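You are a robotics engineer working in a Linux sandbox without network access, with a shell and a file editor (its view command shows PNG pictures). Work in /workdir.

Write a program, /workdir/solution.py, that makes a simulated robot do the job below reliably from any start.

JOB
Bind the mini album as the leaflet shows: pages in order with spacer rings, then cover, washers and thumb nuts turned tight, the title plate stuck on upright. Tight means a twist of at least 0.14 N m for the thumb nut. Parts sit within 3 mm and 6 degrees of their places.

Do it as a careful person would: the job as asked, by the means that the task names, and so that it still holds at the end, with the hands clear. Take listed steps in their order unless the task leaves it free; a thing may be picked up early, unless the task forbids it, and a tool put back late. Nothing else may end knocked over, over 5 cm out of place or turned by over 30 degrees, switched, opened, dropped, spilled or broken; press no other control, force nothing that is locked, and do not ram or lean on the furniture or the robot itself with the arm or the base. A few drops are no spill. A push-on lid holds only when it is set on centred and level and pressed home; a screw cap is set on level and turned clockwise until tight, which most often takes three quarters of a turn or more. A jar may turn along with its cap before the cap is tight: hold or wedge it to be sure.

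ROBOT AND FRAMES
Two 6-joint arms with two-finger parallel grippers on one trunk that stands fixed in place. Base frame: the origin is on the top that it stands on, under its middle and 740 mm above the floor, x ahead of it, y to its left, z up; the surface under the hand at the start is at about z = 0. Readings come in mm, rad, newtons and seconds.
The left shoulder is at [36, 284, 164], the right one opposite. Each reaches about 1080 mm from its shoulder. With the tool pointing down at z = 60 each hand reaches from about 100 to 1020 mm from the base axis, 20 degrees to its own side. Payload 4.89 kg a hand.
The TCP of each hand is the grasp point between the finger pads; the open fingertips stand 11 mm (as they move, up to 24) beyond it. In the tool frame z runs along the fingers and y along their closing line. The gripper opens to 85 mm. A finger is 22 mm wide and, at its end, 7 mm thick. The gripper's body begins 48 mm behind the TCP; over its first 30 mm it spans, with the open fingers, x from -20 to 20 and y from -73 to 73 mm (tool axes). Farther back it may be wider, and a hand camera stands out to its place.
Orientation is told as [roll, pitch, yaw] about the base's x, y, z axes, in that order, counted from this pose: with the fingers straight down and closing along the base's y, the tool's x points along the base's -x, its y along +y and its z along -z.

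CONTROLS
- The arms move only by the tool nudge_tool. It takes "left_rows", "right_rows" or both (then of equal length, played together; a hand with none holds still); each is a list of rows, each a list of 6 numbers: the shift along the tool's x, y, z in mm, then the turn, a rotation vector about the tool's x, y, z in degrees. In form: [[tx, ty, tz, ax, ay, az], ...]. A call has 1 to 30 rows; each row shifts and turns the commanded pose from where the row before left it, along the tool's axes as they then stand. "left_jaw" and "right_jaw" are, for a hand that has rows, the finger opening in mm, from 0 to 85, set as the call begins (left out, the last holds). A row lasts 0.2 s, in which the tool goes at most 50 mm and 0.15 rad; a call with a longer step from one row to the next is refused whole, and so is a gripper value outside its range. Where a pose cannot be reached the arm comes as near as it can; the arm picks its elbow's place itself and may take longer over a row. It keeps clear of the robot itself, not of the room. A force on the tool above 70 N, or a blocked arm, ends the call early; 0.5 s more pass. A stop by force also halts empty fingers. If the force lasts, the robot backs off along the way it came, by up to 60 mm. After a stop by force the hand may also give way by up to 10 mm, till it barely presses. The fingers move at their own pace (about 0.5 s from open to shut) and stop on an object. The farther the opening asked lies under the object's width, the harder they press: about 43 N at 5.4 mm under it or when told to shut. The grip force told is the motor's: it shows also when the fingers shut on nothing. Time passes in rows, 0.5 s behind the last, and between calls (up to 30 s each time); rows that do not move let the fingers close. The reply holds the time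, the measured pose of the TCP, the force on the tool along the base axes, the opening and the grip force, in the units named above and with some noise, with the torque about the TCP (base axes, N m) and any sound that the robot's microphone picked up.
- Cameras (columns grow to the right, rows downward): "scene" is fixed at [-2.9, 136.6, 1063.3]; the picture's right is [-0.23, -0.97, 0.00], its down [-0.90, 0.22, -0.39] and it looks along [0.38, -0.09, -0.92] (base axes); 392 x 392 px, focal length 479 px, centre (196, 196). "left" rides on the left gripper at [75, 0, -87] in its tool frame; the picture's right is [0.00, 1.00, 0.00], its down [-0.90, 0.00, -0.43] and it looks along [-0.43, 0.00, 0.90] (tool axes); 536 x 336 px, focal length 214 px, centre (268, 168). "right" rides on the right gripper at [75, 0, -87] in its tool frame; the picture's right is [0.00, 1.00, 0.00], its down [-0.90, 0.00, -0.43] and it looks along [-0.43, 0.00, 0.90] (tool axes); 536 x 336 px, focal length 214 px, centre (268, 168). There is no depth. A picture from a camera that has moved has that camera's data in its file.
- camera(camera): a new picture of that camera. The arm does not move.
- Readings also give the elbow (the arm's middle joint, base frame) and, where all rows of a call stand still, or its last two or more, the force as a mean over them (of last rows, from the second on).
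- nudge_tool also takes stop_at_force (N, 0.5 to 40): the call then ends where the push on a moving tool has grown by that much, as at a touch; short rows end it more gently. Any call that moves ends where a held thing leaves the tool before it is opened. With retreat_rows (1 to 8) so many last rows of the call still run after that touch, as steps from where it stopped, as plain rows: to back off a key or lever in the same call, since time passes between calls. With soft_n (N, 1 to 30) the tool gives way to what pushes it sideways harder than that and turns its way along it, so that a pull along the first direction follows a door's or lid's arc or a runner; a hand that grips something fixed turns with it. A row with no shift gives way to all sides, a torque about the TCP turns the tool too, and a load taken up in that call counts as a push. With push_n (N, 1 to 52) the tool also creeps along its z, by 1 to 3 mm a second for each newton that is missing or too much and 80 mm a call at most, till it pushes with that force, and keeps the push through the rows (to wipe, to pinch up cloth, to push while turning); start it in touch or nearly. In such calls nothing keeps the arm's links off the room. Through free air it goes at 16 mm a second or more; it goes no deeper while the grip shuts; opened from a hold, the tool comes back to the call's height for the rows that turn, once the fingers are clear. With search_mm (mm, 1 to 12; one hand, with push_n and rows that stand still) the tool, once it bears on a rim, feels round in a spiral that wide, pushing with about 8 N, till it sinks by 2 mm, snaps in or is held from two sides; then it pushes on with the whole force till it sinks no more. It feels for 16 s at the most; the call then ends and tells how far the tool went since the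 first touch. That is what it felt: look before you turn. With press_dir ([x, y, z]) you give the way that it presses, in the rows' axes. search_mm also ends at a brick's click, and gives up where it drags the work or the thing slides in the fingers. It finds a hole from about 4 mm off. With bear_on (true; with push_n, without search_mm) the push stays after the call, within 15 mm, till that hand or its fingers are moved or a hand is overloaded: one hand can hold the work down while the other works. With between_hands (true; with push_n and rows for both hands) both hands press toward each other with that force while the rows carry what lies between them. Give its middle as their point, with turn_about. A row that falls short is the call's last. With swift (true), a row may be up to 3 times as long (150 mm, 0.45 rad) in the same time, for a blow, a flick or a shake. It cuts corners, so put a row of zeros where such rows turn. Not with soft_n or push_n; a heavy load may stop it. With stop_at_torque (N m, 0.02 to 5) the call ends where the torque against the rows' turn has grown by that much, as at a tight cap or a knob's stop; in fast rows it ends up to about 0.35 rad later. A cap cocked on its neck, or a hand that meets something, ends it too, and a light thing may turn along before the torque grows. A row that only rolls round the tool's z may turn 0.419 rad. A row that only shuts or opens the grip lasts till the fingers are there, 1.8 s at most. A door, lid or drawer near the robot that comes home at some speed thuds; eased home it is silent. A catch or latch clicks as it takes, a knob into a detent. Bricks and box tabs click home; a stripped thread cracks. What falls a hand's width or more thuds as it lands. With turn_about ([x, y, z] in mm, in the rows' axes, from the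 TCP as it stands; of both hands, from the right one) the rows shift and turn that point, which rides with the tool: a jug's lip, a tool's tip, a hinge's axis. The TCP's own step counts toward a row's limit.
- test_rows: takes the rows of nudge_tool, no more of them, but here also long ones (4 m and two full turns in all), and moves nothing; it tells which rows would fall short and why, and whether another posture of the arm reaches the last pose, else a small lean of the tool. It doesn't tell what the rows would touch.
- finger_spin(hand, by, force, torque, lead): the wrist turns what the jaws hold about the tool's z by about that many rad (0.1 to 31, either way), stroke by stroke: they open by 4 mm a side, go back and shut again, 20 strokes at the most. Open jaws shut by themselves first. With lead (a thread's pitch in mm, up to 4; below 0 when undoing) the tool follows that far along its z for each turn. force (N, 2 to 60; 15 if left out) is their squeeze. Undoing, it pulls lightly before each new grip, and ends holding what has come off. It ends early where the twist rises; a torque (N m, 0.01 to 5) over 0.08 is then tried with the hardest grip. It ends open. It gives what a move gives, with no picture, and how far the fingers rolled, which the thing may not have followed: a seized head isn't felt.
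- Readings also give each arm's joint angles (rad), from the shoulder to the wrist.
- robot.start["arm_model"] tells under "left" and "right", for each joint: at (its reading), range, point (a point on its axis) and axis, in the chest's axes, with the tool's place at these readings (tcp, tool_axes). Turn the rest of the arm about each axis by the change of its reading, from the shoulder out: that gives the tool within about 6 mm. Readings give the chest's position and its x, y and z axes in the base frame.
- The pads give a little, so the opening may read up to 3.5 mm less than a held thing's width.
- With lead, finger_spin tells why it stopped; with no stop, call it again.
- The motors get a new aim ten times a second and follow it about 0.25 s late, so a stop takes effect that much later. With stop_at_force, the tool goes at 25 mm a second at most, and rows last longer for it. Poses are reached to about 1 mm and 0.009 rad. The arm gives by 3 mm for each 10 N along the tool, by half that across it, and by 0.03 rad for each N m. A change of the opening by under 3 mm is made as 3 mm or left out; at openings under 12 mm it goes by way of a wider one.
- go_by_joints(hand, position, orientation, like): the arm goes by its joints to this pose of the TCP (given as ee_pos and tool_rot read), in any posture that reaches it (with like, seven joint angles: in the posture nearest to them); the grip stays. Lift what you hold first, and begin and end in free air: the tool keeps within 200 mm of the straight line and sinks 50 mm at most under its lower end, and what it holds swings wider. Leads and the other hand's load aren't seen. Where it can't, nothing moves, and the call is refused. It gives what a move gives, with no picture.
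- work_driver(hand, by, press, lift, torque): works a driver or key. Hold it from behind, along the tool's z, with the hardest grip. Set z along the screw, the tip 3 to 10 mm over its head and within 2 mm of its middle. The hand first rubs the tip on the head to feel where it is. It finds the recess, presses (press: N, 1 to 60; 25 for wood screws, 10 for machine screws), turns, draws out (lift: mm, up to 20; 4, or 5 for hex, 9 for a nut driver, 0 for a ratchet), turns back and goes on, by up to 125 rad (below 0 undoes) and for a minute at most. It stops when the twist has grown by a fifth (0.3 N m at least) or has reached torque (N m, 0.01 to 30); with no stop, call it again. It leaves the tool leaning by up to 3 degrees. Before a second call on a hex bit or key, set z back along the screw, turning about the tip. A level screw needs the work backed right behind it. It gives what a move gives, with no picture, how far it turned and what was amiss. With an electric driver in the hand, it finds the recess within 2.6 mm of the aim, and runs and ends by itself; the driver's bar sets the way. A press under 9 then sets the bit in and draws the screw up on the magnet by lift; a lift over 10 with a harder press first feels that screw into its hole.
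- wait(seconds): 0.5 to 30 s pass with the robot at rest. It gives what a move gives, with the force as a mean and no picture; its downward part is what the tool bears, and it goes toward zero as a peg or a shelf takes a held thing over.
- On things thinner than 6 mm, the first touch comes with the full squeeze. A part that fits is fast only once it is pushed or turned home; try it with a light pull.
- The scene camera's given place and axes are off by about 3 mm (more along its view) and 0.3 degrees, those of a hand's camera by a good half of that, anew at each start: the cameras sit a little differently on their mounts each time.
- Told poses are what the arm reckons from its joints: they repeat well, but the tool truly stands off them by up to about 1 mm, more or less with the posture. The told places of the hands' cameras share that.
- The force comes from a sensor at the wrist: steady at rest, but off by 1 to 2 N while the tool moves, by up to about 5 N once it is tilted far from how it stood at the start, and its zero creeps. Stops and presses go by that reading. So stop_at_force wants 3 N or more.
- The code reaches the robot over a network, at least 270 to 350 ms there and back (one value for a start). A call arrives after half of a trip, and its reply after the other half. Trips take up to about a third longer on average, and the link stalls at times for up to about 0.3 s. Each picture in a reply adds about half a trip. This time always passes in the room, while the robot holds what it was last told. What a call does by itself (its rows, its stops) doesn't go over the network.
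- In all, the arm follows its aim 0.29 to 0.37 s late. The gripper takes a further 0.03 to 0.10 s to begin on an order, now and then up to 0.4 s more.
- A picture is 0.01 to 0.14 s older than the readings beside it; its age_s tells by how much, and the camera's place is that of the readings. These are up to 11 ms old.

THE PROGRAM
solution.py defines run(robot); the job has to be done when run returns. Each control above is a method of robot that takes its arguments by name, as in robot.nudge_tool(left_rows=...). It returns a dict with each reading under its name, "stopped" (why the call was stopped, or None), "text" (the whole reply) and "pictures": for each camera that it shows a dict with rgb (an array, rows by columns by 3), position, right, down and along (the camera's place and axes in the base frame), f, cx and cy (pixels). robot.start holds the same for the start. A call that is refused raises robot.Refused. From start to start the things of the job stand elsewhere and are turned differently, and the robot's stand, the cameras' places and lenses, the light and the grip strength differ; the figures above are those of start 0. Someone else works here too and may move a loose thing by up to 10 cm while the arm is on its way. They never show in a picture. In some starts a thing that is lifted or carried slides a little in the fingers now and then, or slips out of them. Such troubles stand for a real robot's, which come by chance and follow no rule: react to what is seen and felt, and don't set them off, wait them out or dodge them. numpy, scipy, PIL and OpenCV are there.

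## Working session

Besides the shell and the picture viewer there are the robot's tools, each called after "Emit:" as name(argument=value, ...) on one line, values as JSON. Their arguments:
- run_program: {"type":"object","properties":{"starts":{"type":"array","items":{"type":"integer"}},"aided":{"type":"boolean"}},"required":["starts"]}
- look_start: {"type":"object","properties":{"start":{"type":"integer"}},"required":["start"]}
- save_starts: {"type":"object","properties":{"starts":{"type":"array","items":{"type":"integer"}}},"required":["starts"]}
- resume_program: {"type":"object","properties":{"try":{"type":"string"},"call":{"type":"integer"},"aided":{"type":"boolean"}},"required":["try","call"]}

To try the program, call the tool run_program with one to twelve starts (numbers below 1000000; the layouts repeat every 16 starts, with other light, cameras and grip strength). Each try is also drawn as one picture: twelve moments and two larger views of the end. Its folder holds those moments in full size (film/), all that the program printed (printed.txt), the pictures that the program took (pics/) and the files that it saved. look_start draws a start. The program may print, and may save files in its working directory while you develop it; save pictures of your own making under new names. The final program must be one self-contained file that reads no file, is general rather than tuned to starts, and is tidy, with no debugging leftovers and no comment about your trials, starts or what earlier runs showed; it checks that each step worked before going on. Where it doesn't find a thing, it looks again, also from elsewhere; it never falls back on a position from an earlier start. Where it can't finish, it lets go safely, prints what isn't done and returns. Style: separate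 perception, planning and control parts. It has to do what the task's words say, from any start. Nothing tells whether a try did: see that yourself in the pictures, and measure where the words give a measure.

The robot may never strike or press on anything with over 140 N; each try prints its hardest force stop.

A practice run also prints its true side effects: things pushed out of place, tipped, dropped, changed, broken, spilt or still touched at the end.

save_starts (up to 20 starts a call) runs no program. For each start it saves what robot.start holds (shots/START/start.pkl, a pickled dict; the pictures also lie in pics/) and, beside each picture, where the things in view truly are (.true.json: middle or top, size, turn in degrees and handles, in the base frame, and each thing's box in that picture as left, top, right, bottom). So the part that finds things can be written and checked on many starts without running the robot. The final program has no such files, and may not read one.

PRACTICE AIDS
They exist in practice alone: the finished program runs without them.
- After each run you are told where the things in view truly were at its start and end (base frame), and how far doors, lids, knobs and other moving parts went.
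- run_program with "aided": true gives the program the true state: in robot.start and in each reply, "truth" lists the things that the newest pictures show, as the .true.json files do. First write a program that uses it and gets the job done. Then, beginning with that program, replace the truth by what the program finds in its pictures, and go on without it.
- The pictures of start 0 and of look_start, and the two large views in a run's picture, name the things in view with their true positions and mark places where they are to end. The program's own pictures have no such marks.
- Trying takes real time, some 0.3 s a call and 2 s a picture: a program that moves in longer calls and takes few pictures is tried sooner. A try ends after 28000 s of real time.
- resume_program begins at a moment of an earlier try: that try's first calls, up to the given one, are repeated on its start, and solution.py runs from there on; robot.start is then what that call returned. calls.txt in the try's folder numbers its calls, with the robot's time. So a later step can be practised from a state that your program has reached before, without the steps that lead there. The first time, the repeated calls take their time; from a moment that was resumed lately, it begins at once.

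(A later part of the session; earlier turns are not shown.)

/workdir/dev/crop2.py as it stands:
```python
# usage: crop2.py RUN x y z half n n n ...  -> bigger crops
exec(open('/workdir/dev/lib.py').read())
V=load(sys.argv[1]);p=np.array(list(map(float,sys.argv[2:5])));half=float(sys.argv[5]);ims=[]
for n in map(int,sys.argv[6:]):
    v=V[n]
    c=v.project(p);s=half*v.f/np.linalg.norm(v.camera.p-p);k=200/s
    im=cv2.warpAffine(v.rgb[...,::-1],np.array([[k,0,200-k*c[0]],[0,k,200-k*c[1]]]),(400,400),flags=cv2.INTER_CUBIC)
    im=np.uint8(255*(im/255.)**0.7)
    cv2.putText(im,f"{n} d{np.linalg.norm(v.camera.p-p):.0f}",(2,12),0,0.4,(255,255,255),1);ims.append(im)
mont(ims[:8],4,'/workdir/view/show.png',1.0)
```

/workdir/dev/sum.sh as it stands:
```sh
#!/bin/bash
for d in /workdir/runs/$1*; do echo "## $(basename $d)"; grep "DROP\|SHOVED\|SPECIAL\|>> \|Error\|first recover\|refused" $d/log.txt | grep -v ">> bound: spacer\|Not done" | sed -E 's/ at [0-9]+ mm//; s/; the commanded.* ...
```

```bash
cd /workdir && dev/sum.sh 088 140 | sed -E 's/spacer //; s/ on the (left|right) post//; s/thumb //' | grep -v "bound: .*page" | awk '{k=$0; sub(/^\[[^]]*\]/,"",k)} k==p {c++; next} {if(c) print "    (x" c+1 ")"; c=0; print; p=k}' | head -210
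```

```text
## 088_start1094
[ 564.9] DROP ring 20 -27 [([21.0, -27.0, 11.0], 0)]
[ 652.7] >> ring: it isn't where it was seen
[ 665.4]    SPECIAL Grasp 0 0 8
[ 673.1] >> ring: it has to be laid down and taken anew
[ 779.3]    SPECIAL Grasp 3 0 -8
[ 787.4] >> ring: it has to be laid down and taken anew
[ 873.7] DROP ring 19 16 [([19.0, 16.0, 12.0], 0)]
[ 926.4]    SPECIAL Grasp 0 -9 8
[ 933.9] >> ring: it has to be laid down and taken anew
[1077.3] >> bound: cover
[1103.7] DROP washer 22 -20 [([69.0, 126.0, 18.0], 0), ([23.0, -21.0, 10.0], 0)]
[1155.7]    SPECIAL Grasp 0 0 8
[1166.2] >> washer: it has to be laid down and taken anew
[1253.7] DROP washer -63 -12 [([69.0, 126.0, 18.0], 0), ([-63.0, -12.0, 10.0], 0)]
[1343.4] >> bound: washer
[1349.3]    SPECIAL Grasp 0 0 -8
[1359.6] >> washer: it has to be laid down and taken anew
[1446.6]    SHOVED [299.  48.  33.] [284.  23.  33.] -30 0
[1484.4] >> washer: neither hand could get at it
[1520.6] DROP washer -63 22 [([-63.0, 22.0, 10.0], 0)]
[1573.3]    SPECIAL Grasp 0 0 -8
[1583.9] >> washer: it has to be laid down and taken anew
[1672.6] DROP washer -62 -8 [([-62.0, -8.0, 10.0], 0)]
[1725.8]    SPECIAL Grasp 0 0 -8
[1736.6] >> washer: it has to be laid down and taken anew
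[1835.5] >> bound: washer
[1861.2] DROP nut 21 22 [([20.0, 22.0, 15.0], 0)]
[1914.3]    SPECIAL Grasp 0 -12 8
[1922.2] >> nut: it has to be laid down and taken anew
[2009.3] DROP nut 22 28 [([23.0, 28.0, 14.0], 0)]
[2062.5]    SPECIAL Grasp -15 -12 8
[2070.6] >> nut: it has to be laid down and taken anew
[2346.0] >> bound: nut
[2379.2]    SHOVED [286.   0.  33.] [286.  29.  33.] 0 0
[2416.3] >> nut: neither hand could get at it
[2449.1] DROP nut 20 -19 [([20.0, -19.0, 20.0], 132)]
[2519.3]    SPECIAL Grasp 3 -12 8
[2527.9] >> nut: it has to be laid down and taken anew
[2614.4] DROP nut -25 -60 [([-25.0, -59.0, 65.0], 0)]
[2934.7] >> bound: nut
[2970.5] DROP title plate 11 -7 [([26.0, -9.0, 11.0], 180)]
[3036.9]    SHOVED [435.  -9.  35.] [430.  20.  35.] 10 10
[3071.5] >> title plate: neither hand could get at it
[3182.1] >> title plate: it isn't where it was seen
[3260.4]    SHOVED [275. 406.  27.] [298. 389.  27.] 54 0
[3291.5] >> title plate: neither hand could get at it
[3317.1]    SHOVED [286. 392.  25.] [313. 381.  25.] 68 0
[3348.7] >> title plate: neither hand could get at it
[3422.9] DROP title plate 21 15 []
[3482.9] >> Trying again, as it wasn't felt under the fingertip
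[3618.9] >> title plate: it has shifted in the fingers
[3683.2] >> Trying again, as it wasn't felt under the fingertip
[3807.2]    SHOVED [303. 390.  29.] [330. 381.  29.] 162 0
[3840.9] >> title plate: neither hand could get at it
[3867.3]    SHOVED [404. 376.  25.] [375. 376.  25.] -1 0
[3898.6] >> title plate: neither hand could get at it
[3923.5]    SHOVED [319. 377.  25.] [348. 377.  25.] -1 0
[3954.4] >> title plate: neither hand could get at it
[3980.6]    SHOVED [427. 376.  25.] [398. 376.  25.] 0 0
[4013.5] >> title plate: neither hand could get at it
[4040.0]    SHOVED [421. 376.  25.] [392. 376.  25.] 0 0
[4071.4] >> title plate: neither hand could get at it
[4097.7]    SHOVED [315. 376.  25.] [344. 376.  25.] -1 0
[4128.6] >> title plate: neither hand could get at it
[4155.5]    SHOVED [342. 385.  25.] [371. 385.  25.] 90 0
[4187.6] >> title plate: neither hand could get at it
[4212.7]    SHOVED [364. 376.  25.] [393. 376.  25.] 1 0
[4243.8] >> title plate: neither hand could get at it
[4243.8] >> Stopped: the title plate couldn't be bound
## 088_start1095
[ 487.6] >> ring: it isn't where it was seen
[ 677.4] DROP ring -50 22 [([-65.0, 19.0, 16.0], 90)]
[ 890.9]    SPECIAL Grasp -4 0 -8
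[ 900.5] >> ring: it has to be laid down and taken anew
[ 988.8] DROP ring 18 1 [([18.0, 2.0, 12.0], 180)]
[1042.5]    SPECIAL Grasp 0 -9 8
[1050.4] >> ring: it has to be laid down and taken anew
[1208.9] >> bound: cover
[1235.6] DROP washer 23 -11 [([69.0, 127.0, 19.0], 0), ([23.0, -11.0, 11.0], 0)]
[1288.4]    SPECIAL Grasp 0 -4 8
[1302.1] >> washer: the fingers didn't close on it
[1352.3]    SPECIAL Grasp 0 0 8
[1363.3] >> washer: it has to be laid down and taken anew
[1453.3] DROP washer 22 -18 [([69.0, 127.0, 18.0], 0), ([21.0, -18.0, 10.0], 0)]
[1506.0]    SPECIAL Grasp 0 -4 8
[1519.9] >> washer: the fingers didn't close on it
[1605.5] >> washer: it isn't where it was seen
[1618.3]    SPECIAL Grasp 0 0 8
[1629.6] >> washer: it has to be laid down and taken anew
[1731.9] >> bound: washer
[1759.5] DROP washer -63 -25 [([-62.0, -26.0, 10.0], 0)]
[1812.5]    SPECIAL Grasp 0 4 -8
[1826.2] >> washer: the fingers didn't close on it
[1879.0]    SPECIAL Grasp 0 0 -8
[1890.3] >> washer: it has to be laid down and taken anew
[1977.5]    SHOVED [298.  -3.  34.] [283. -28.  34.] -30 0
[2015.4] >> washer: neither hand could get at it
[2051.7] DROP washer 24 -6 [([25.0, -6.0, 11.0], 0)]
[2114.8]    SHOVED [424.   4.  34.] [ 424. -100.   34.] 0 0
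[2149.4] >> washer: neither hand could get at it
[2197.1] >> washer: it isn't where it was seen
[2209.6]    SPECIAL Grasp 0 0 8
[2220.8] >> washer: it has to be laid down and taken anew
[2328.3] >> bound: washer
[2354.4] DROP nut 20 -20 [([91.0, 86.0, 15.0], 0)]
[2441.8] DROP nut 21 3 [([21.0, 3.0, 15.0], 0)]
[2509.9]    SHOVED [420. -64.  35.] [420. -35.  35.] 0 12
[2544.6] >> nut: neither hand could get at it
[2573.9]    SHOVED [425. -39.  35.] [425. -10.  35.] 0 12
[2608.5] >> nut: neither hand could get at it
[2637.6]    SHOVED [425. -19.  35.] [425.  10.  35.] 0 12
[2672.3] >> nut: neither hand could get at it
    (x2)
[2732.9] >> nut: it isn't where it was seen
[2747.8]    SPECIAL Grasp 30 -12 8
[2756.2] >> nut: it has to be laid down and taken anew
[2823.6]    SPECIAL Grasp 0 -12 8
[2833.8] >> nut: it has to be laid down and taken anew
[3303.3] >> Stopped: the nut doesn't turn tight
## 088_start1096
[ 668.1]    SPECIAL Grasp 0 -18 -2.0
[ 677.7] >> ring: the fingers didn't close on it
[ 757.0] DROP ring -23 -18 [([-23.0, -18.0, 60.0], 0)]
[ 898.3] >> ring: it isn't where it was seen
[ 936.0] DROP ring -18 19 [([-19.0, 19.0, 60.0], 0)]
[1091.2] >> bound: cover
[1118.1] DROP washer -34 44 [([69.0, 125.0, 18.0], 0), ([-34.0, 43.0, 60.0], 0)]
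[1195.2] DROP washer -5 -4 [([69.0, 125.0, 19.0], 0), ([-5.0, -4.0, 61.0], 0)]
[1286.8] >> bound: washer
[1313.9] DROP washer -42 -58 [([-43.0, -58.0, 61.0], 0)]
[1381.7] >> washer: the fingers didn't close on it
[1459.3] DROP washer -63 20 [([-63.0, 19.0, 6.0], 180), ([-5.0, -30.0, 60.0], 11)]
[1513.8]    SPECIAL Grasp 0 4 -8
[1527.2] >> washer: the fingers didn't close on it
[1580.7]    SPECIAL Grasp 0 0 -8
[1591.9] >> washer: it has to be laid down and taken anew
[1730.5] >> bound: washer
[1757.2] DROP nut 21 -9 []
[1811.0]    SPECIAL Grasp 0 -12 8
[1819.3] >> nut: it has to be laid down and taken anew
[1907.2] DROP nut 21 7 []
[1961.1]    SPECIAL Grasp 0 -12 8
[1969.2] >> nut: it has to be laid down and taken anew
[2385.7] >> Stopped: the nut doesn't turn tight
## 088_start1097
[ 420.2] >> ring: it isn't where it was seen
[ 781.3] >> purple page: it isn't seen on its seat
[ 936.5] DROP ring 20 10 [([20.0, 11.0, 12.0], 0)]
[1022.0] >> ring: it isn't where it was seen
[1034.8]    SPECIAL Grasp 0 0 8
[1042.3] >> ring: it has to be laid down and taken anew
[1152.2]    SPECIAL Grasp 1 0 -8
[1160.3] >> ring: it has to be laid down and taken anew
[1246.4] DROP ring -59 10 [([-59.0, 11.0, 12.0], 0)]
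[1298.5]    SPECIAL Grasp 0 0 -5
[1305.8] >> ring: it has to be laid down and taken anew
[1452.4] >> bound: cover
[1477.6] DROP washer 24 0 [([25.0, 1.0, 10.0], 0)]
[1528.0]    SPECIAL Grasp 0 -4 8
[1541.4] >> washer: the fingers didn't close on it
[1589.7]    SPECIAL Grasp 0 0 8
[1600.3] >> washer: it has to be laid down and taken anew
[1605.7] >> washer: the left arm stopped: stopped in row 4 (left hand): the held thing left the tool
[1656.3]    SPECIAL Grasp 0 0 8
[1666.8] >> washer: it has to be laid down and taken anew
[1672.4] >> washer: the left arm stopped: stopped in row 5 (left hand): the held thing left the tool
[1756.7] >> washer: it isn't where it was seen
[1768.7]    SPECIAL Grasp 0 0 8
[1779.2] >> washer: it has to be laid down and taken anew
[1866.1] DROP washer 22 -28 [([23.0, -27.0, 10.0], 0)]
[1917.0]    SPECIAL Grasp 0 -4 8
[1930.0] >> washer: the fingers didn't close on it
[2011.8] >> washer: it isn't where it was seen
[2023.9]    SPECIAL Grasp 0 0 8
[2034.2] >> washer: it has to be laid down and taken anew
[2127.6] >> bound: washer
[2152.5]    SHOVED [248.  48.  34.] [233.  23.  34.] -30 0
[2189.1] >> washer: neither hand could get at it
[2221.6]    SHOVED [245.  43.  34.] [231.  18.  34.] -30 0
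[2258.5] >> washer: neither hand could get at it
[2293.2] DROP washer -21 7 [([-21.0, 6.0, 60.0], 0)]
[2367.3] DROP washer -62 22 [([-62.0, 22.0, 10.0], 0)]
[2418.4]    SPECIAL Grasp 0 4 -8
[2430.9] >> washer: the fingers didn't close on it
[2481.6]    SPECIAL Grasp 0 0 -8
[2491.9] >> washer: it has to be laid down and taken anew
[2592.6] >> bound: washer
[2617.4] DROP nut 20 -29 [([20.0, -31.0, 14.0], 3)]
[2669.9]    SPECIAL Grasp 30 18 2.0
[2677.6] >> nut: it has to be laid down and taken anew
[2763.6] DROP nut 22 -3 [([20.0, -31.0, 14.0], 3), ([23.0, -3.0, 14.0], 0)]
[2830.1]    SHOVED [376.  56.  35.] [376.  27.  35.] 0 12
[2863.5] >> nut: neither hand could get at it
    (x2)
[2887.2]    SPECIAL Grasp 0 -12 8
[2893.4] >> nut: the fingers met something on their way down
[2953.5]    SHOVED [374.  32.  35.] [374.   3.  35.] 0 12
[2987.1] >> nut: neither hand could get at it
[3010.2]    SHOVED [374.  31.  35.] [374.   2.  35.] 0 12
[3043.6] >> nut: neither hand could get at it
[3066.2]    SHOVED [374.  30.  35.] [374.   1.  35.] 0 12
[3099.8] >> nut: neither hand could get at it
[3122.8]    SHOVED [374.  30.  35.] [374.   1.  35.] 0 12
[3156.6] >> nut: neither hand could get at it
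    (x2)
[3179.0]    SPECIAL Grasp -15 -12 8
[3183.7] >> nut: the fingers met something on their way down
[3183.7] >> Stopped: the nut couldn't be bound
## 088_start1098
```

```bash
cd /workdir && for r in 1098 1099; do dev/sum.sh 088_start$r 140 | sed -E 's/spacer //; s/ on the (left|right) post//; s/thumb //' | grep -v "bound: .*page" | awk '{k=$0; sub(/^\[[^]]*\]/,"",k)} k==p {c++; next} {if(c) print "    (x" c+1 ")"; c=0; print; p=k}'; done; cat dev/win.sh; dev/win.sh 088_start1096 1960 2130 | cut -c1-200
```

```text
## 088_start1098
[ 459.9] >> ring: it isn't where it was seen
[ 625.1] >> yellow page: it isn't seen on its seat
[ 834.8] DROP ring -59 -19 [([-60.0, -19.0, 12.0], 0)]
[ 888.4]    SPECIAL Grasp 0 0 -8
[ 896.3] >> ring: it has to be laid down and taken anew
[1093.1] DROP ring -57 27 [([-56.0, 26.0, 12.0], 0)]
[1165.0]    SHOVED [325.  90.  33.] [325. 119.  33.] 0 0
[1202.2] >> ring: neither hand could get at it
    (x9)
[1705.8] >> Stopped: the ring couldn't be bound
## 088_start1099
[ 120.5] >> orange page: the left arm stopped: stopped in row 9 (left hand): the held thing left the tool
[ 186.3]    SHOVED [288.  36.  42.] [288.  36.  42.] -1 0
[ 223.4] >> orange page: neither hand could get at it
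[ 252.9]    SHOVED [268. -38.  33.] [268.  16.  33.] -1 0
[ 290.1] >> orange page: neither hand could get at it
[ 315.4]    SHOVED [283.  90.  42.] [283.  90.  42.] 7 0
[ 352.4] >> orange page: neither hand could get at it
[ 382.4]    SHOVED [262. 163.  33.] [266. 134.  33.] 7 0
[ 419.6] >> orange page: neither hand could get at it
[ 445.4]    SHOVED [282.  63.  42.] [282.  63.  42.] 3 0
[ 482.4] >> orange page: neither hand could get at it
[ 506.4]    SPECIAL CrossGrasp -87 -42 -43.0
[ 514.2] >> orange page: it has to be laid down and taken anew
[1200.7] DROP ring -4 -28 [([-5.0, -28.0, 51.0], 0)]
[1264.7]    SPECIAL Grasp 30 18 2.0
[1272.4] >> ring: it has to be laid down and taken anew
[1279.6] >> ring: the left arm stopped: stopped in row 12 (left hand): the held thing left the tool
[1342.2]    SPECIAL Grasp -41 -9 8
[1351.0] >> ring: it has to be laid down and taken anew
[1458.8] >> ring: neither hand could get at it
    (x9)
[2089.1] >> Stopped: the ring couldn't be bound
#!/bin/bash
# win.sh RUN t0 t1 [cols]
awk -v a=$2 -v b=$3 '{t=substr($0,2,6)+0; if (t>=a && t<=b) print}' /workdir/runs/$1/log.txt | grep -v "seated\|weigh" | sed -E "s/stock .*(\('[a-z ]*', [^()]*\))\] missing/stock last \1 missing/" | cut -c1-${4:-210}
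[1961.1]    again #283 thumb nut [361.89  93.9   13.71] yaw 0.0 tilt 0 {'hole': 0.54, 'rim': 0.62} seen 2.0 moved [-0.16 -0.2  -0.23] []
[1961.1]    SPECIAL Grasp 0 -12 8
[1969.2]    took thumb nut shift 8 l p[374.7  93.7  34.6] aim[374.66  93.9   35.36] yaw -0.1 F[0.6, 1.4, 1.2] Tz 0.07 w 20.5 g 27.6 want [374.66  93.9   35.36]
[1969.2] >> thumb nut on the left post at 62 mm: it has to be laid down and taken anew
[1969.2] == recover call 1287 thumb nut on the left post at 62 mm
[1982.5]    touch to 37.0 l p[243.1  74.7  38. ] aim[243.32  75.21  38.  ] yaw -0.0 F[0.9, 1.5, 1.6] Tz 0.01 w 20.5 g 27.8
[2025.9] stock last (' nut', 235, 74, 13, 0.97, 0) missing []
[2034.4]    again #294 thumb nut [235.63  74.16  14.08] yaw 0.0 tilt 0 {'hole': 1.0, 'rim': 1.0} seen 1.0 moved [-0.33 -0.24  0.2 ] []
[2036.7]    again #295 thumb nut [235.58  74.26  14.08] yaw 0.0 tilt 0 {'hole': 1.0, 'rim': 1.0} seen 2.0 moved [-0.05  0.11  0.  ] []
[2044.9]    took thumb nut shift 0 l p[236.   74.1  35.1] aim[235.58  74.26  35.38] yaw 15.1 F[1.3, 1.5, 1.1] Tz 0.01 w 21.2 g 28.6 want [235.58  74.26  35.38]
[2047.1]    inhand #296 thumb nut [-0.01  0.1  -0.  ] -0.00 {'hole': 1.0, 'rim': 0.95} 0.70 [340.16 129.06 101.14] []
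[2053.5]    touch to 99.7 l p[340.9 129.2 102.2] aim[340.76 129.24 102.2 ] yaw 0.1 F[0.9, 1.4, 1.4] Tz 0.01 w 21.2 g 27.5
[2058.5]    push 2.5 l p[340.9 129.2 102.2] aim[340.76 129.24 101.58] yaw 0.1 F[0.7, 1.5, 0.6] Tz -0.01 w 21.2 g 28.0
[2059.9]    touch to 99.7 l p[340.9 129.2 102.2] aim[340.76 129.24 102.2 ] yaw 0.1 F[0.7, 1.6, 1.1] Tz 0.01 w 21.2 g 27.6
[2064.9]    push 2.5 l p[341.  129.  102.2] aim[340.76 129.24 101.58] yaw 0.1 F[0.6, 1.4, 0.8] Tz 0.0 w 21.2 g 27.8
[2066.7]    touch to 99.7 l p[341.  129.1 102.1] aim[340.76 129.24 102.1 ] yaw 0.1 F[0.7, 1.4, 1.7] Tz 0.0 w 20.8 g 27.9
[2071.7]    push 2.5 l p[341.4 129.1 102.1] aim[340.76 129.24 101.47] yaw 0.1 F[1.4, 1.8, 2.4] Tz 0.0 w 20.8 g 28.0
[2073.4]    touch to 99.7 l p[341.3 129.  102. ] aim[340.76 129.24 102.  ] yaw 0.1 F[1.3, 0.9, 0.8] Tz 0.01 w 20.8 g 27.7
[2113.4]    spin True
[2119.3]    twist 0.16 False turned -0
[2124.3]    twist 0.16 False turned -0
[2129.5]    twist 0.16 False turned -0
```

```bash
cd /workdir && awk '{t=substr($0,2,6)+0; if (t>=1265 && t<=1735) print}' runs/088_start1096/log.txt | grep -v "weigh\|== \|inhand" | sed -E "s/stock .*(\('[a-z ]*', [^()]*\))\] missing/stock last \1 missing/; s/aim\[[^]]*\]//; s/on the (left|right) post at.*mm/\1/" | cut -c1-190
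```

```text
[1273.2]    touch to 83.0 l p[341.2 127.   87.5]  yaw 0.2 F[1.5, 0.8, 1.1] Tz 0.02 w 24.0 g 27.8
[1278.2]    push 2.5 l p[341.5 127.2  83.1]  yaw 0.2 F[0.9, 1.0, 1.5] Tz -0.01 w 24.0 g 27.6
[1286.8]    seated #176 cover [321.36  86.    56.33] yaw -0.2 tilt 0 {'frame': 1.0, 'outline': 0.94} seen 2.0 off [-0.23  0.7  -0.72] [('page', [320.0, 85.0, 50.0], -90.0, 0), ('over', [321.
[1286.8]    seated #176 cover [321.36  86.    56.33] yaw -0.2 tilt 0 {'frame': 1.0, 'outline': 0.94} seen 2.0 off [-0.23  0.7  -0.72] [('page', [320.0, 85.0, 50.0], -90.0, 0), ('over', [321.
[1286.8]    seated #176 washer [340.49 127.38  60.8 ] yaw -0.2 tilt 0 {'rim': 0.94} seen 1.5 off [-0.51 -0.56  0.5 ] [('sher', [341.0, 127.0, 60.0], -90.0, 0)]
[1286.8]    seated #176 cover [321.36  86.    56.33] yaw -0.2 tilt 0 {'frame': 1.0, 'outline': 0.94} seen 2.0 off [-0.   -0.   -0.72] [('page', [320.0, 85.0, 50.0], -90.0, 0), ('over', [321.
[1286.8]    seated #176 cover [321.36  86.    56.33] yaw -0.2 tilt 0 {'frame': 1.0, 'outline': 0.94} seen 2.0 off [ 0.   -0.   -0.72] [('page', [320.0, 85.0, 50.0], -90.0, 0), ('over', [321.
[1286.8] >> bound: washer left
[1292.3]    again #177 washer [410.25 210.39  17.71] yaw 0.0 tilt 0 {'hole': 1.0, 'rim': 1.0} seen 1.0 moved [0.41 0.16 0.17] [('sher', [410.0, 210.0, 18.0], -90.0, 0)]
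[1294.6]    again #178 washer [410.08 210.41  17.52] yaw 0.0 tilt 0 {'hole': 1.0, 'rim': 0.98} seen 2.0 moved [-0.18  0.02 -0.19] [('sher', [410.0, 210.0, 18.0], -90.0, 0)]
[1302.0]    took washer shift 0 l p[410.4 210.3  38.6]  yaw 0.2 F[1.4, 0.8, 0.8] Tz 0.01 w 24.0 g 27.5 want [410.08 210.41  38.12]
[1313.9] DROP washer right -42 -58 [([-43.0, -58.0, 61.0], 0)]
[1357.4] stock last ('sher', 298, 28, 60, 0.98, 0) missing []
[1361.7]    seated #189 cover [321.15  86.1   56.56] yaw -0.2 tilt 0 {'frame': 1.0, 'outline': 0.85} seen 2.0 off [-0.21  0.1  -0.49] [('page', [320.0, 85.0, 50.0], -90.0, 0), ('over', [321.
[1361.7]    seated #189 cover [321.15  86.1   56.56] yaw -0.2 tilt 0 {'frame': 1.0, 'outline': 0.85} seen 2.0 off [-0.21  0.1  -0.49] [('page', [320.0, 85.0, 50.0], -90.0, 0), ('over', [321.
[1366.6]    again #190 washer [298.81  27.97  60.72] yaw -0.4 tilt 0 {'hole': 1.0, 'rim': 1.0} seen 1.0 moved [-0.06 -0.08  0.18] [('sher', [298.0, 28.0, 60.0], -89.0, 0)]
[1368.7]    again #191 washer [298.57  28.19  60.82] yaw -0.4 tilt 0 {'hole': 1.0, 'rim': 0.94} seen 2.0 moved [-0.24  0.22  0.1 ] [('sher', [298.0, 28.0, 60.0], -89.0, 0)]
[1375.8]    touch to 76.4 l p[298.6  28.1  81.3]  yaw 0.1 F[1.3, 0.6, 1.3] Tz 0.01 w 35.2 g 0.5
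[1378.7]    text l p[298.6  28.1  81.7]  yaw 0.1 F[1.4, 1.0, 1.2] Tz 0.0 w 4.0 g 0.0 ['stopped in row 3 (left hand): the held thing left the tool; the commanded pose is now the measured one'
[1381.7] >> washer right: the fingers didn't close on it
[1425.1] stock last ('sher', 292, -6, 10, 1.0, 0) missing []
[1429.0]    seated #201 cover [322.92  85.83  59.23] yaw -2.2 tilt 0 {'frame': 0.84, 'outline': 0.39} seen 2.0 off [ 1.76 -0.27  2.18] [('over', [322.0, 86.0, 65.0], -92.0, 11)]
[1429.0]    seated #201 cover [322.96  88.29  61.09] yaw -2.3 tilt 0 {'frame': 0.7, 'outline': 0.6} seen 2.0 off [1.81 2.19 4.04] [('over', [322.0, 86.0, 65.0], -92.0, 11)]
[1433.9]    again #202 washer [292.67  -6.31  10.37] yaw 0.0 tilt 0 {'hole': 1.0, 'rim': 1.0} seen 1.0 moved [-0.2   0.04  0.07] [('sher', [292.0, -7.0, 10.0], -9.0, 180)]
[1436.3]    again #203 washer [292.72  -6.48  10.19] yaw 0.0 tilt 0 {'hole': 1.0, 'rim': 0.97} seen 2.0 moved [ 0.05 -0.17 -0.18] [('sher', [292.0, -7.0, 10.0], -9.0, 180)]
[1443.0]    touch to 25.4 l p[292.3  -6.5  31.2]  yaw 59.9 F[1.5, 0.9, 0.9] Tz 0.04 w 35.2 g 0.0
[1447.4]    took washer shift 0 l p[292.6  -6.5  32.4]  yaw 59.9 F[2.1, 1.2, 0.5] Tz 0.0 w 24.8 g 27.6 want [292.72  -6.48  33.4 ]
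[1459.3] DROP washer right -63 20 [([-63.0, 19.0, 6.0], 180), ([-5.0, -30.0, 60.0], 11)]
[1504.0] stock last ('sher', 279, 109, 10, 0.63, 0) missing []
[1508.2]    seated #214 cover [323.23  88.57  58.45] yaw -2.4 tilt 0 {'frame': 0.73, 'outline': 0.65} seen 2.0 off [0.27 0.28 1.4 ] [('over', [322.0, 85.0, 65.0], -92.0, 11)]
[1508.2]    seated #214 cover [323.06  87.75  61.14] yaw -2.2 tilt 0 {'frame': 0.62, 'outline': 0.59} seen 2.0 off [ 0.1  -0.54  4.09] [('over', [322.0, 85.0, 65.0], -92.0, 11)]
[1511.4]    again #215 washer [279.65 109.82  10.7 ] yaw -0.0 tilt 0 {'hole': 1.0, 'rim': 1.0} seen 1.0 moved [-0.3   0.53  0.14] [('sher', [280.0, 109.0, 10.0], -7.0, 180)]
[1513.8]    again #216 washer [279.47 109.85  10.18] yaw 0.0 tilt 0 {'hole': 1.0, 'rim': 0.91} seen 2.0 moved [-0.18  0.03 -0.53] [('sher', [280.0, 109.0, 10.0], -7.0, 180)]
[1513.8]    SPECIAL Grasp 0 4 -8
[1520.6]    touch to 26.1 l p[270.1 109.5  32. ]  yaw 0.1 F[1.8, 1.2, 0.8] Tz -0.01 w 35.2 g 0.3
[1527.2] >> washer right: the fingers didn't close on it
[1571.0] stock last ('sher', 279, 108, 8, 0.82, 0) missing []
[1575.1]    seated #226 cover [322.98  88.25  58.62] yaw -1.9 tilt 0 {'frame': 0.69, 'outline': 0.65} seen 2.0 off [-0.25 -0.32  1.57] [('over', [322.0, 85.0, 65.0], -92.0, 11)]
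[1575.1]    seated #226 cover [322.89  87.36  62.01] yaw -2.0 tilt 0 {'frame': 0.73, 'outline': 0.53} seen 2.0 off [-0.35 -1.21  4.96] [('over', [322.0, 85.0, 65.0], -92.0, 11)]
[1578.4]    again #227 washer [280.65 108.42   9.04] yaw 0.0 tilt 0 {'hole': 1.0, 'rim': 0.97} seen 1.0 moved [0.69 0.05 0.2 ] [('sher', [280.0, 108.0, 10.0], -7.0, 180)]
[1580.7]    again #228 washer [280.57 108.45   9.34] yaw 0.0 tilt 0 {'hole': 1.0, 'rim': 0.94} seen 2.0 moved [-0.08  0.03  0.3 ] [('sher', [280.0, 108.0, 10.0], -7.0, 180)]
[1580.7]    SPECIAL Grasp 0 0 -8
[1587.6]    touch to 25.4 l p[272.8 108.5  31.1]  yaw 0.1 F[1.4, 1.4, 0.8] Tz 0.03 w 35.2 g 0.0
[1591.9]    took washer shift -8 l p[272.8 108.4  32.1]  yaw 0.1 F[1.2, 1.1, 0.2] Tz 0.0 w 24.8 g 27.7 want [272.57 108.45  33.4 ]
[1591.9] >> washer right: it has to be laid down and taken anew
[1605.3]    touch to 30.1 l p[227.3  75.5  32.2]  yaw 0.1 F[1.4, 1.4, 1.3] Tz 0.02 w 24.8 g 27.9
[1649.2] stock last ('sher', 234, 75, 9, 0.98, 0) missing []
[1653.2]    seated #238 cover [322.8   88.49  58.57] yaw -2.0 tilt 0 {'frame': 0.71, 'outline': 0.71} seen 2.0 off [-0.18  0.23  1.52] [('over', [322.0, 85.0, 65.0], -92.0, 11)]
[1653.2]    seated #238 cover [322.78  87.84  60.75] yaw -2.0 tilt 0 {'frame': 0.62, 'outline': 0.59} seen 2.0 off [-0.21 -0.41  3.7 ] [('over', [322.0, 85.0, 65.0], -92.0, 11)]
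[1657.2]    again #239 washer [234.64  75.44   9.9 ] yaw -0.0 tilt 0 {'hole': 1.0, 'rim': 1.0} seen 1.0 moved [-0.01  0.3   0.15] [('sher', [234.0, 75.0, 10.0], -7.0, 180)]
[1659.5]    again #240 washer [234.57  75.3   10.05] yaw -0.0 tilt 0 {'hole': 1.0, 'rim': 0.95} seen 2.0 moved [-0.07 -0.15  0.15] [('sher', [234.0, 75.0, 10.0], -7.0, 180)]
[1666.3]    touch to 25.4 l p[234.9  74.8  31.2]  yaw -0.1 F[1.3, 1.2, 0.9] Tz 0.02 w 35.2 g 0.1
[1670.8]    took washer shift 0 l p[235.1  74.8  32.1]  yaw -0.1 F[1.6, 1.3, 0.6] Tz 0.01 w 24.5 g 27.1 want [234.57  75.3   33.4 ]
[1682.6]    touch to 91.1 l p[341.   46.   95.1]  yaw -2.0 F[1.2, 1.8, 1.4] Tz 0.0 w 24.5 g 27.6
[1687.6]    push 2.5 l p[341.2  45.6  95.1]  yaw -1.9 F[2.3, 1.3, 2.9] Tz 0.01 w 24.5 g 27.5
[1690.3]    touch to 91.1 l p[341.   45.6  95.1]  yaw -2.0 F[1.0, 1.7, 1.4] Tz 0.0 w 24.5 g 27.4
[1695.2]    push 2.5 l p[341.3  45.2  94.6]  yaw -2.0 F[0.2, 0.2, 2.8] Tz -0.02 w 24.5 g 27.8
[1696.8]    touch to 91.1 l p[340.9  45.   94.5]  yaw -2.0 F[1.1, 0.6, 1.1] Tz -0.01 w 24.5 g 27.7
[1701.8]    push 2.5 l p[341.2  45.   94.4]  yaw -2.0 F[0.1, 0.0, 2.8] Tz 0.0 w 24.5 g 27.9
[1703.3]    touch to 91.1 l p[340.4  45.7  94.1]  yaw -2.0 F[1.1, -0.3, 0.4] Tz 0.01 w 24.5 g 27.7
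[1708.3]    push 2.5 l p[341.   45.   89.6]  yaw -1.9 F[-0.1, -1.9, 3.0] Tz 0.02 w 24.5 g 27.4
[1710.0]    touch to 85.1 l p[340.7  44.9  89.5]  yaw -2.0 F[0.9, 0.5, 1.3] Tz 0.01 w 24.5 g 27.6
[1715.0]    push 2.5 l p[341.2  45.2  89.8]  yaw -2.0 F[0.8, -2.0, 1.4] Tz 0.02 w 24.5 g 27.7
[1716.6]    touch to 85.1 l p[340.7  44.9  89.3]  yaw -1.9 F[1.0, 0.1, 0.7] Tz 0.01 w 24.5 g 27.8
[1721.6]    push 2.5 l p[341.   45.2  89.2]  yaw -2.0 F[0.1, -1.9, 2.9] Tz 0.02 w 24.5 g 28.0
[1723.6]    touch to 85.1 l p[340.6  45.1  89.1]  yaw -2.0 F[0.8, 1.2, 1.4] Tz 0.02 w 24.5 g 27.6
[1730.5]    seated #243 cover [321.2   88.38  58.37] yaw 0.3 tilt 0 {'frame': 0.69, 'outline': 0.63} seen 2.0 off [-1.61 -0.11  1.32] [('page', [320.0, 86.0, 50.0], -90.0, 0), ('over', [321.
[1730.5]    seated #243 cover [321.14  87.25  61.4 ] yaw 0.3 tilt 0 {'frame': 0.74, 'outline': 0.62} seen 2.0 off [-1.66 -1.23  4.35] [('over', [321.0, 85.0, 65.0], -90.0, 10)]
[1730.5]    seated #243 washer [340.69  43.19  60.45] yaw 0.3 tilt 0 {'rim': 0.86} seen 1.5 off [-0.2  -2.18  0.15] [('sher', [340.0, 44.0, 64.0], -4.0, 164)]
[1730.5]    seated #243 cover [321.17  87.85  59.96] yaw 0.3 tilt 0 {'frame': 0.66, 'outline': 0.6} seen 2.0 off [0.03 0.59 2.91] [('over', [321.0, 85.0, 65.0], -90.0, 10)]
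[1730.5]    seated #243 cover [321.14  87.25  61.41] yaw 0.3 tilt 0 {'frame': 0.76, 'outline': 0.62} seen 2.0 off [-0.   -0.01  4.36] [('over', [321.0, 85.0, 65.0], -90.0, 10)]
[1730.5] >> bound: washer right
[1734.9]    again #244 thumb nut [389.27 249.46  13.4 ] yaw -0.0 tilt 0 {'hole': 1.0, 'rim': 1.0} seen 1.0 moved [ 0.23 -0.01  0.07] []
```

```bash
cd /workdir && f(){ awk -v a=$2 -v b=$3 '{t=substr($0,2,6)+0; if (t>=a && t<=b) print}' runs/$1/log.txt | grep -v "weigh\|== \|inhand" | sed -E "s/stock .*(\('[a-z ]*', [^()]*\))\] missing/stock last \1 missing/; s/aim\[[^]]*\]//; s/on the (left|right) post at.*mm/\1/; s/ seen [0-9.]+//; s/\('page', \[[^]]*\], [^)]*\), //; s/ +/ /g" | awk -F'off' '$1!=p{print} {p=$1}' | cut -c1-${4:-175}; }; declare -f f > /tmp/f.sh; f 088_start1095 2320 2840 | grep -v "again\|stock" | awk '/seated/{k=$1; if(k==q) next; q=k} {print}'
```

```text
[2328.3] seated #348 cover [370.48 -15.75 56.38] yaw -0.4 tilt 0 {'frame': 0.99, 'outline': 0.9} off [-0.28 0.65 -0.67] [('over', [371.0, -16.0, 57.0], -90.0, 0)]
[2328.3] >> bound: washer right
[2342.9] took thumb nut shift 0 l p[470.2 -75.7 35.8] yaw -0.1 F[1.0, 0.5, 1.5] Tz 0.05 w 20.5 g 36.4 want [470.08 -75.5 35.02]
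[2354.4] DROP thumb nut left 20 -20 [([91.0, 86.0, 15.0], 0)]
[2415.3] seated #361 cover [370.31 -15.74 56.53] yaw -0.6 tilt 0 {'frame': 1.0, 'outline': 0.89} off [-0.17 0.01 -0.52] [('over', [370.0, -16.0, 57.0], -91.0, 0)]
[2430.5] took thumb nut shift 0 l p[482.2 69.2 34.8] yaw -0.0 F[1.1, -0.2, 1.1] Tz 0.06 w 20.5 g 36.0 want [482.04 69.53 34.69]
[2441.8] DROP thumb nut left 21 3 [([21.0, 3.0, 15.0], 0)]
[2489.3] seated #374 cover [370.21 -15.78 56.48] yaw -0.6 tilt 0 {'frame': 1.0, 'outline': 0.88} off [-0.1 -0.04 -0.57] [('over', [370.0, -16.0, 57.0], -91.0, 0)]
[2509.9] SHOVED [420. -64. 35.] [420. -35. 35.] 0 12 l p[419.5 -37.8 45.2] yaw 0.1 F[0.8, -0.9, 0.5] Tz -0.02 w 0.0 g 29.3
[2544.6] >> thumb nut left: neither hand could get at it
[2551.8] seated #383 cover [369.72 -15.35 56.48] yaw -0.2 tilt 0 {'frame': 1.0, 'outline': 0.9} off [-0.49 0.43 -0.57] [('over', [370.0, -15.0, 57.0], -90.0, 0)]
[2573.9] SHOVED [425. -39. 35.] [425. -10. 35.] 0 12 l p[424.8 -13.2 45.7] yaw 0.1 F[0.6, -0.4, 0.3] Tz 0.02 w 0.0 g 23.4
[2608.5] >> thumb nut left: neither hand could get at it
[2616.0] seated #392 cover [369.62 -15.2 56.3 ] yaw -0.1 tilt 0 {'frame': 1.0, 'outline': 0.89} off [-0.11 0.14 -0.75] [('over', [370.0, -15.0, 57.0], -90.0, 0)]
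[2637.6] SHOVED [425. -19. 35.] [425. 10. 35.] 0 12 l p[425.2 -1.2 45.4] yaw -0.1 F[0.9, -0.7, 0.5] Tz 0.0 w 0.0 g 28.9
[2672.3] >> thumb nut left: neither hand could get at it
[2679.8] seated #401 cover [369.25 -14.67 56.5 ] yaw -0.2 tilt 0 {'frame': 1.0, 'outline': 0.89} off [-0.37 0.54 -0.55] [('over', [369.0, -15.0, 57.0], -90.0, 0)]
[2679.8] >> thumb nut left: neither hand could get at it
[2691.7] seated #403 cover [369.28 -14.71 56.55] yaw -0.1 tilt 0 {'frame': 1.0, 'outline': 0.9} off [ 0.04 -0.04 -0.5 ] [('over', [369.0, -15.0, 57.0], -90.0, 0)]
[2732.9] >> thumb nut left: it isn't where it was seen
[2740.8] seated #414 cover [369.35 -14.8 56.28] yaw -0.2 tilt 0 {'frame': 1.0, 'outline': 0.88} off [ 0.06 -0.09 -0.77] [('over', [369.0, -15.0, 57.0], -90.0, 0)]
[2747.8] SPECIAL Grasp 30 -12 8
[2756.2] took thumb nut shift 8 l p[428.6 42.8 34.8] yaw 29.9 F[1.2, -0.2, 1.0] Tz 0.03 w 20.5 g 35.8 want [428.49 42.47 35.36]
[2756.2] >> thumb nut left: it has to be laid down and taken anew
[2770.2] touch to 36.8 l p[293. -25.7 38.1] yaw -0.0 F[1.4, 0.2, 1.1] Tz 0.05 w 20.5 g 36.1
[2818.0] seated #426 cover [369.29 -14.71 56.62] yaw -0.2 tilt 0 {'frame': 1.0, 'outline': 0.9} off [-0.06 0.09 -0.43] [('over', [369.0, -15.0, 57.0], -90.0, 0)]
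[2823.6] SPECIAL Grasp 0 -12 8
[2833.8] took thumb nut shift 8 l p[418.6 17.1 35.5] yaw -0.3 F[1.4, -1.2, 1.6] Tz 0.05 w 20.5 g 35.6 want [418.54 16.85 35.36]
[2833.8] >> thumb nut left: it has to be laid down and taken anew
```

```bash
cd /workdir && . /tmp/f.sh; f 088_start1095 2834 3010 | awk '/seated/{k=$1; if(k==q) next; q=k} {print}' | head -24; python dev/crop2.py 088_start1095 385 20 50 80 425 426 427 428 429 430 436 438 >/dev/null
```

```text
[2890.5] stock last (' nut', 263, 34, 13, 0.97, 0) missing []
[2894.7] seated #438 cover [366.74 -17.11 58.84] yaw 1.8 tilt 0 {'frame': 0.69, 'outline': 0.41} off [-2.55 -2.4 1.79] [('over', [366.0, -17.0, 64.0], -84.0, 15)]
[2899.1] again #439 thumb nut [286.09 -25.87 13.66] yaw -0.0 tilt 0 {'hole': 1.0, 'rim': 1.0} moved [ 0.06 -0.15 0.16] [(' nut', [286.0, -26.0, 14.0], 150.0, 0)]
[2901.4] again #440 thumb nut [286.05 -25.84 13.62] yaw -0.0 tilt 0 {'hole': 1.0, 'rim': 0.98} moved [-0.05 0.03 -0.04] [(' nut', [286.0, -26.0, 14.0], 150.0, 0)]
[2909.7] took thumb nut shift 0 l p[285.7 -25.3 35.1] yaw 29.7 F[1.5, 0.2, 0.9] Tz 0.05 w 20.5 g 35.3 want [286.05 -25.84 34.92]
[2917.6] touch to 99.1 l p[381.1 27.5 105. ] yaw 5.6 F[1.2, 0.6, 2.0] Tz 0.04 w 20.5 g 35.8
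[2922.7] push 2.5 l p[381.5 27.4 105.1] yaw 5.6 F[1.4, 0.8, 3.0] Tz 0.04 w 20.5 g 35.7
[2924.2] touch to 99.1 l p[381.2 27.4 105.1] yaw 5.6 F[1.2, 0.2, 1.6] Tz 0.04 w 20.5 g 36.2
[2929.2] push 2.5 l p[381.2 27.4 105. ] yaw 5.6 F[1.3, 0.2, 1.1] Tz 0.05 w 20.5 g 35.5
[2930.9] touch to 99.1 l p[381.3 27.5 105.1] yaw 5.6 F[1.0, 0.2, 1.1] Tz 0.05 w 20.5 g 35.8
[2935.8] push 2.5 l p[381.5 27.4 104.9] yaw 5.6 F[0.7, 0.2, 0.5] Tz 0.04 w 20.5 g 36.0
[2937.4] touch to 99.1 l p[381.5 27.3 104.8] yaw 5.6 F[0.4, 0.4, 2.5] Tz 0.06 w 20.5 g 35.6
[2942.4] push 2.5 l p[381.3 27.2 101.9] yaw 5.6 F[0.8, 0.6, 0.5] Tz 0.05 w 20.5 g 35.5
[2946.3] touch to 94.3 l p[381.3 27.3 98.5] yaw 5.6 F[1.4, 0.5, 2.2] Tz 0.06 w 20.5 g 35.8
[2972.2] spin True
[2978.4] twist 0.16 False turned -5
[2990.4] twist 0.16 False turned 54
[3004.1] twist 0.16 False turned 54
```

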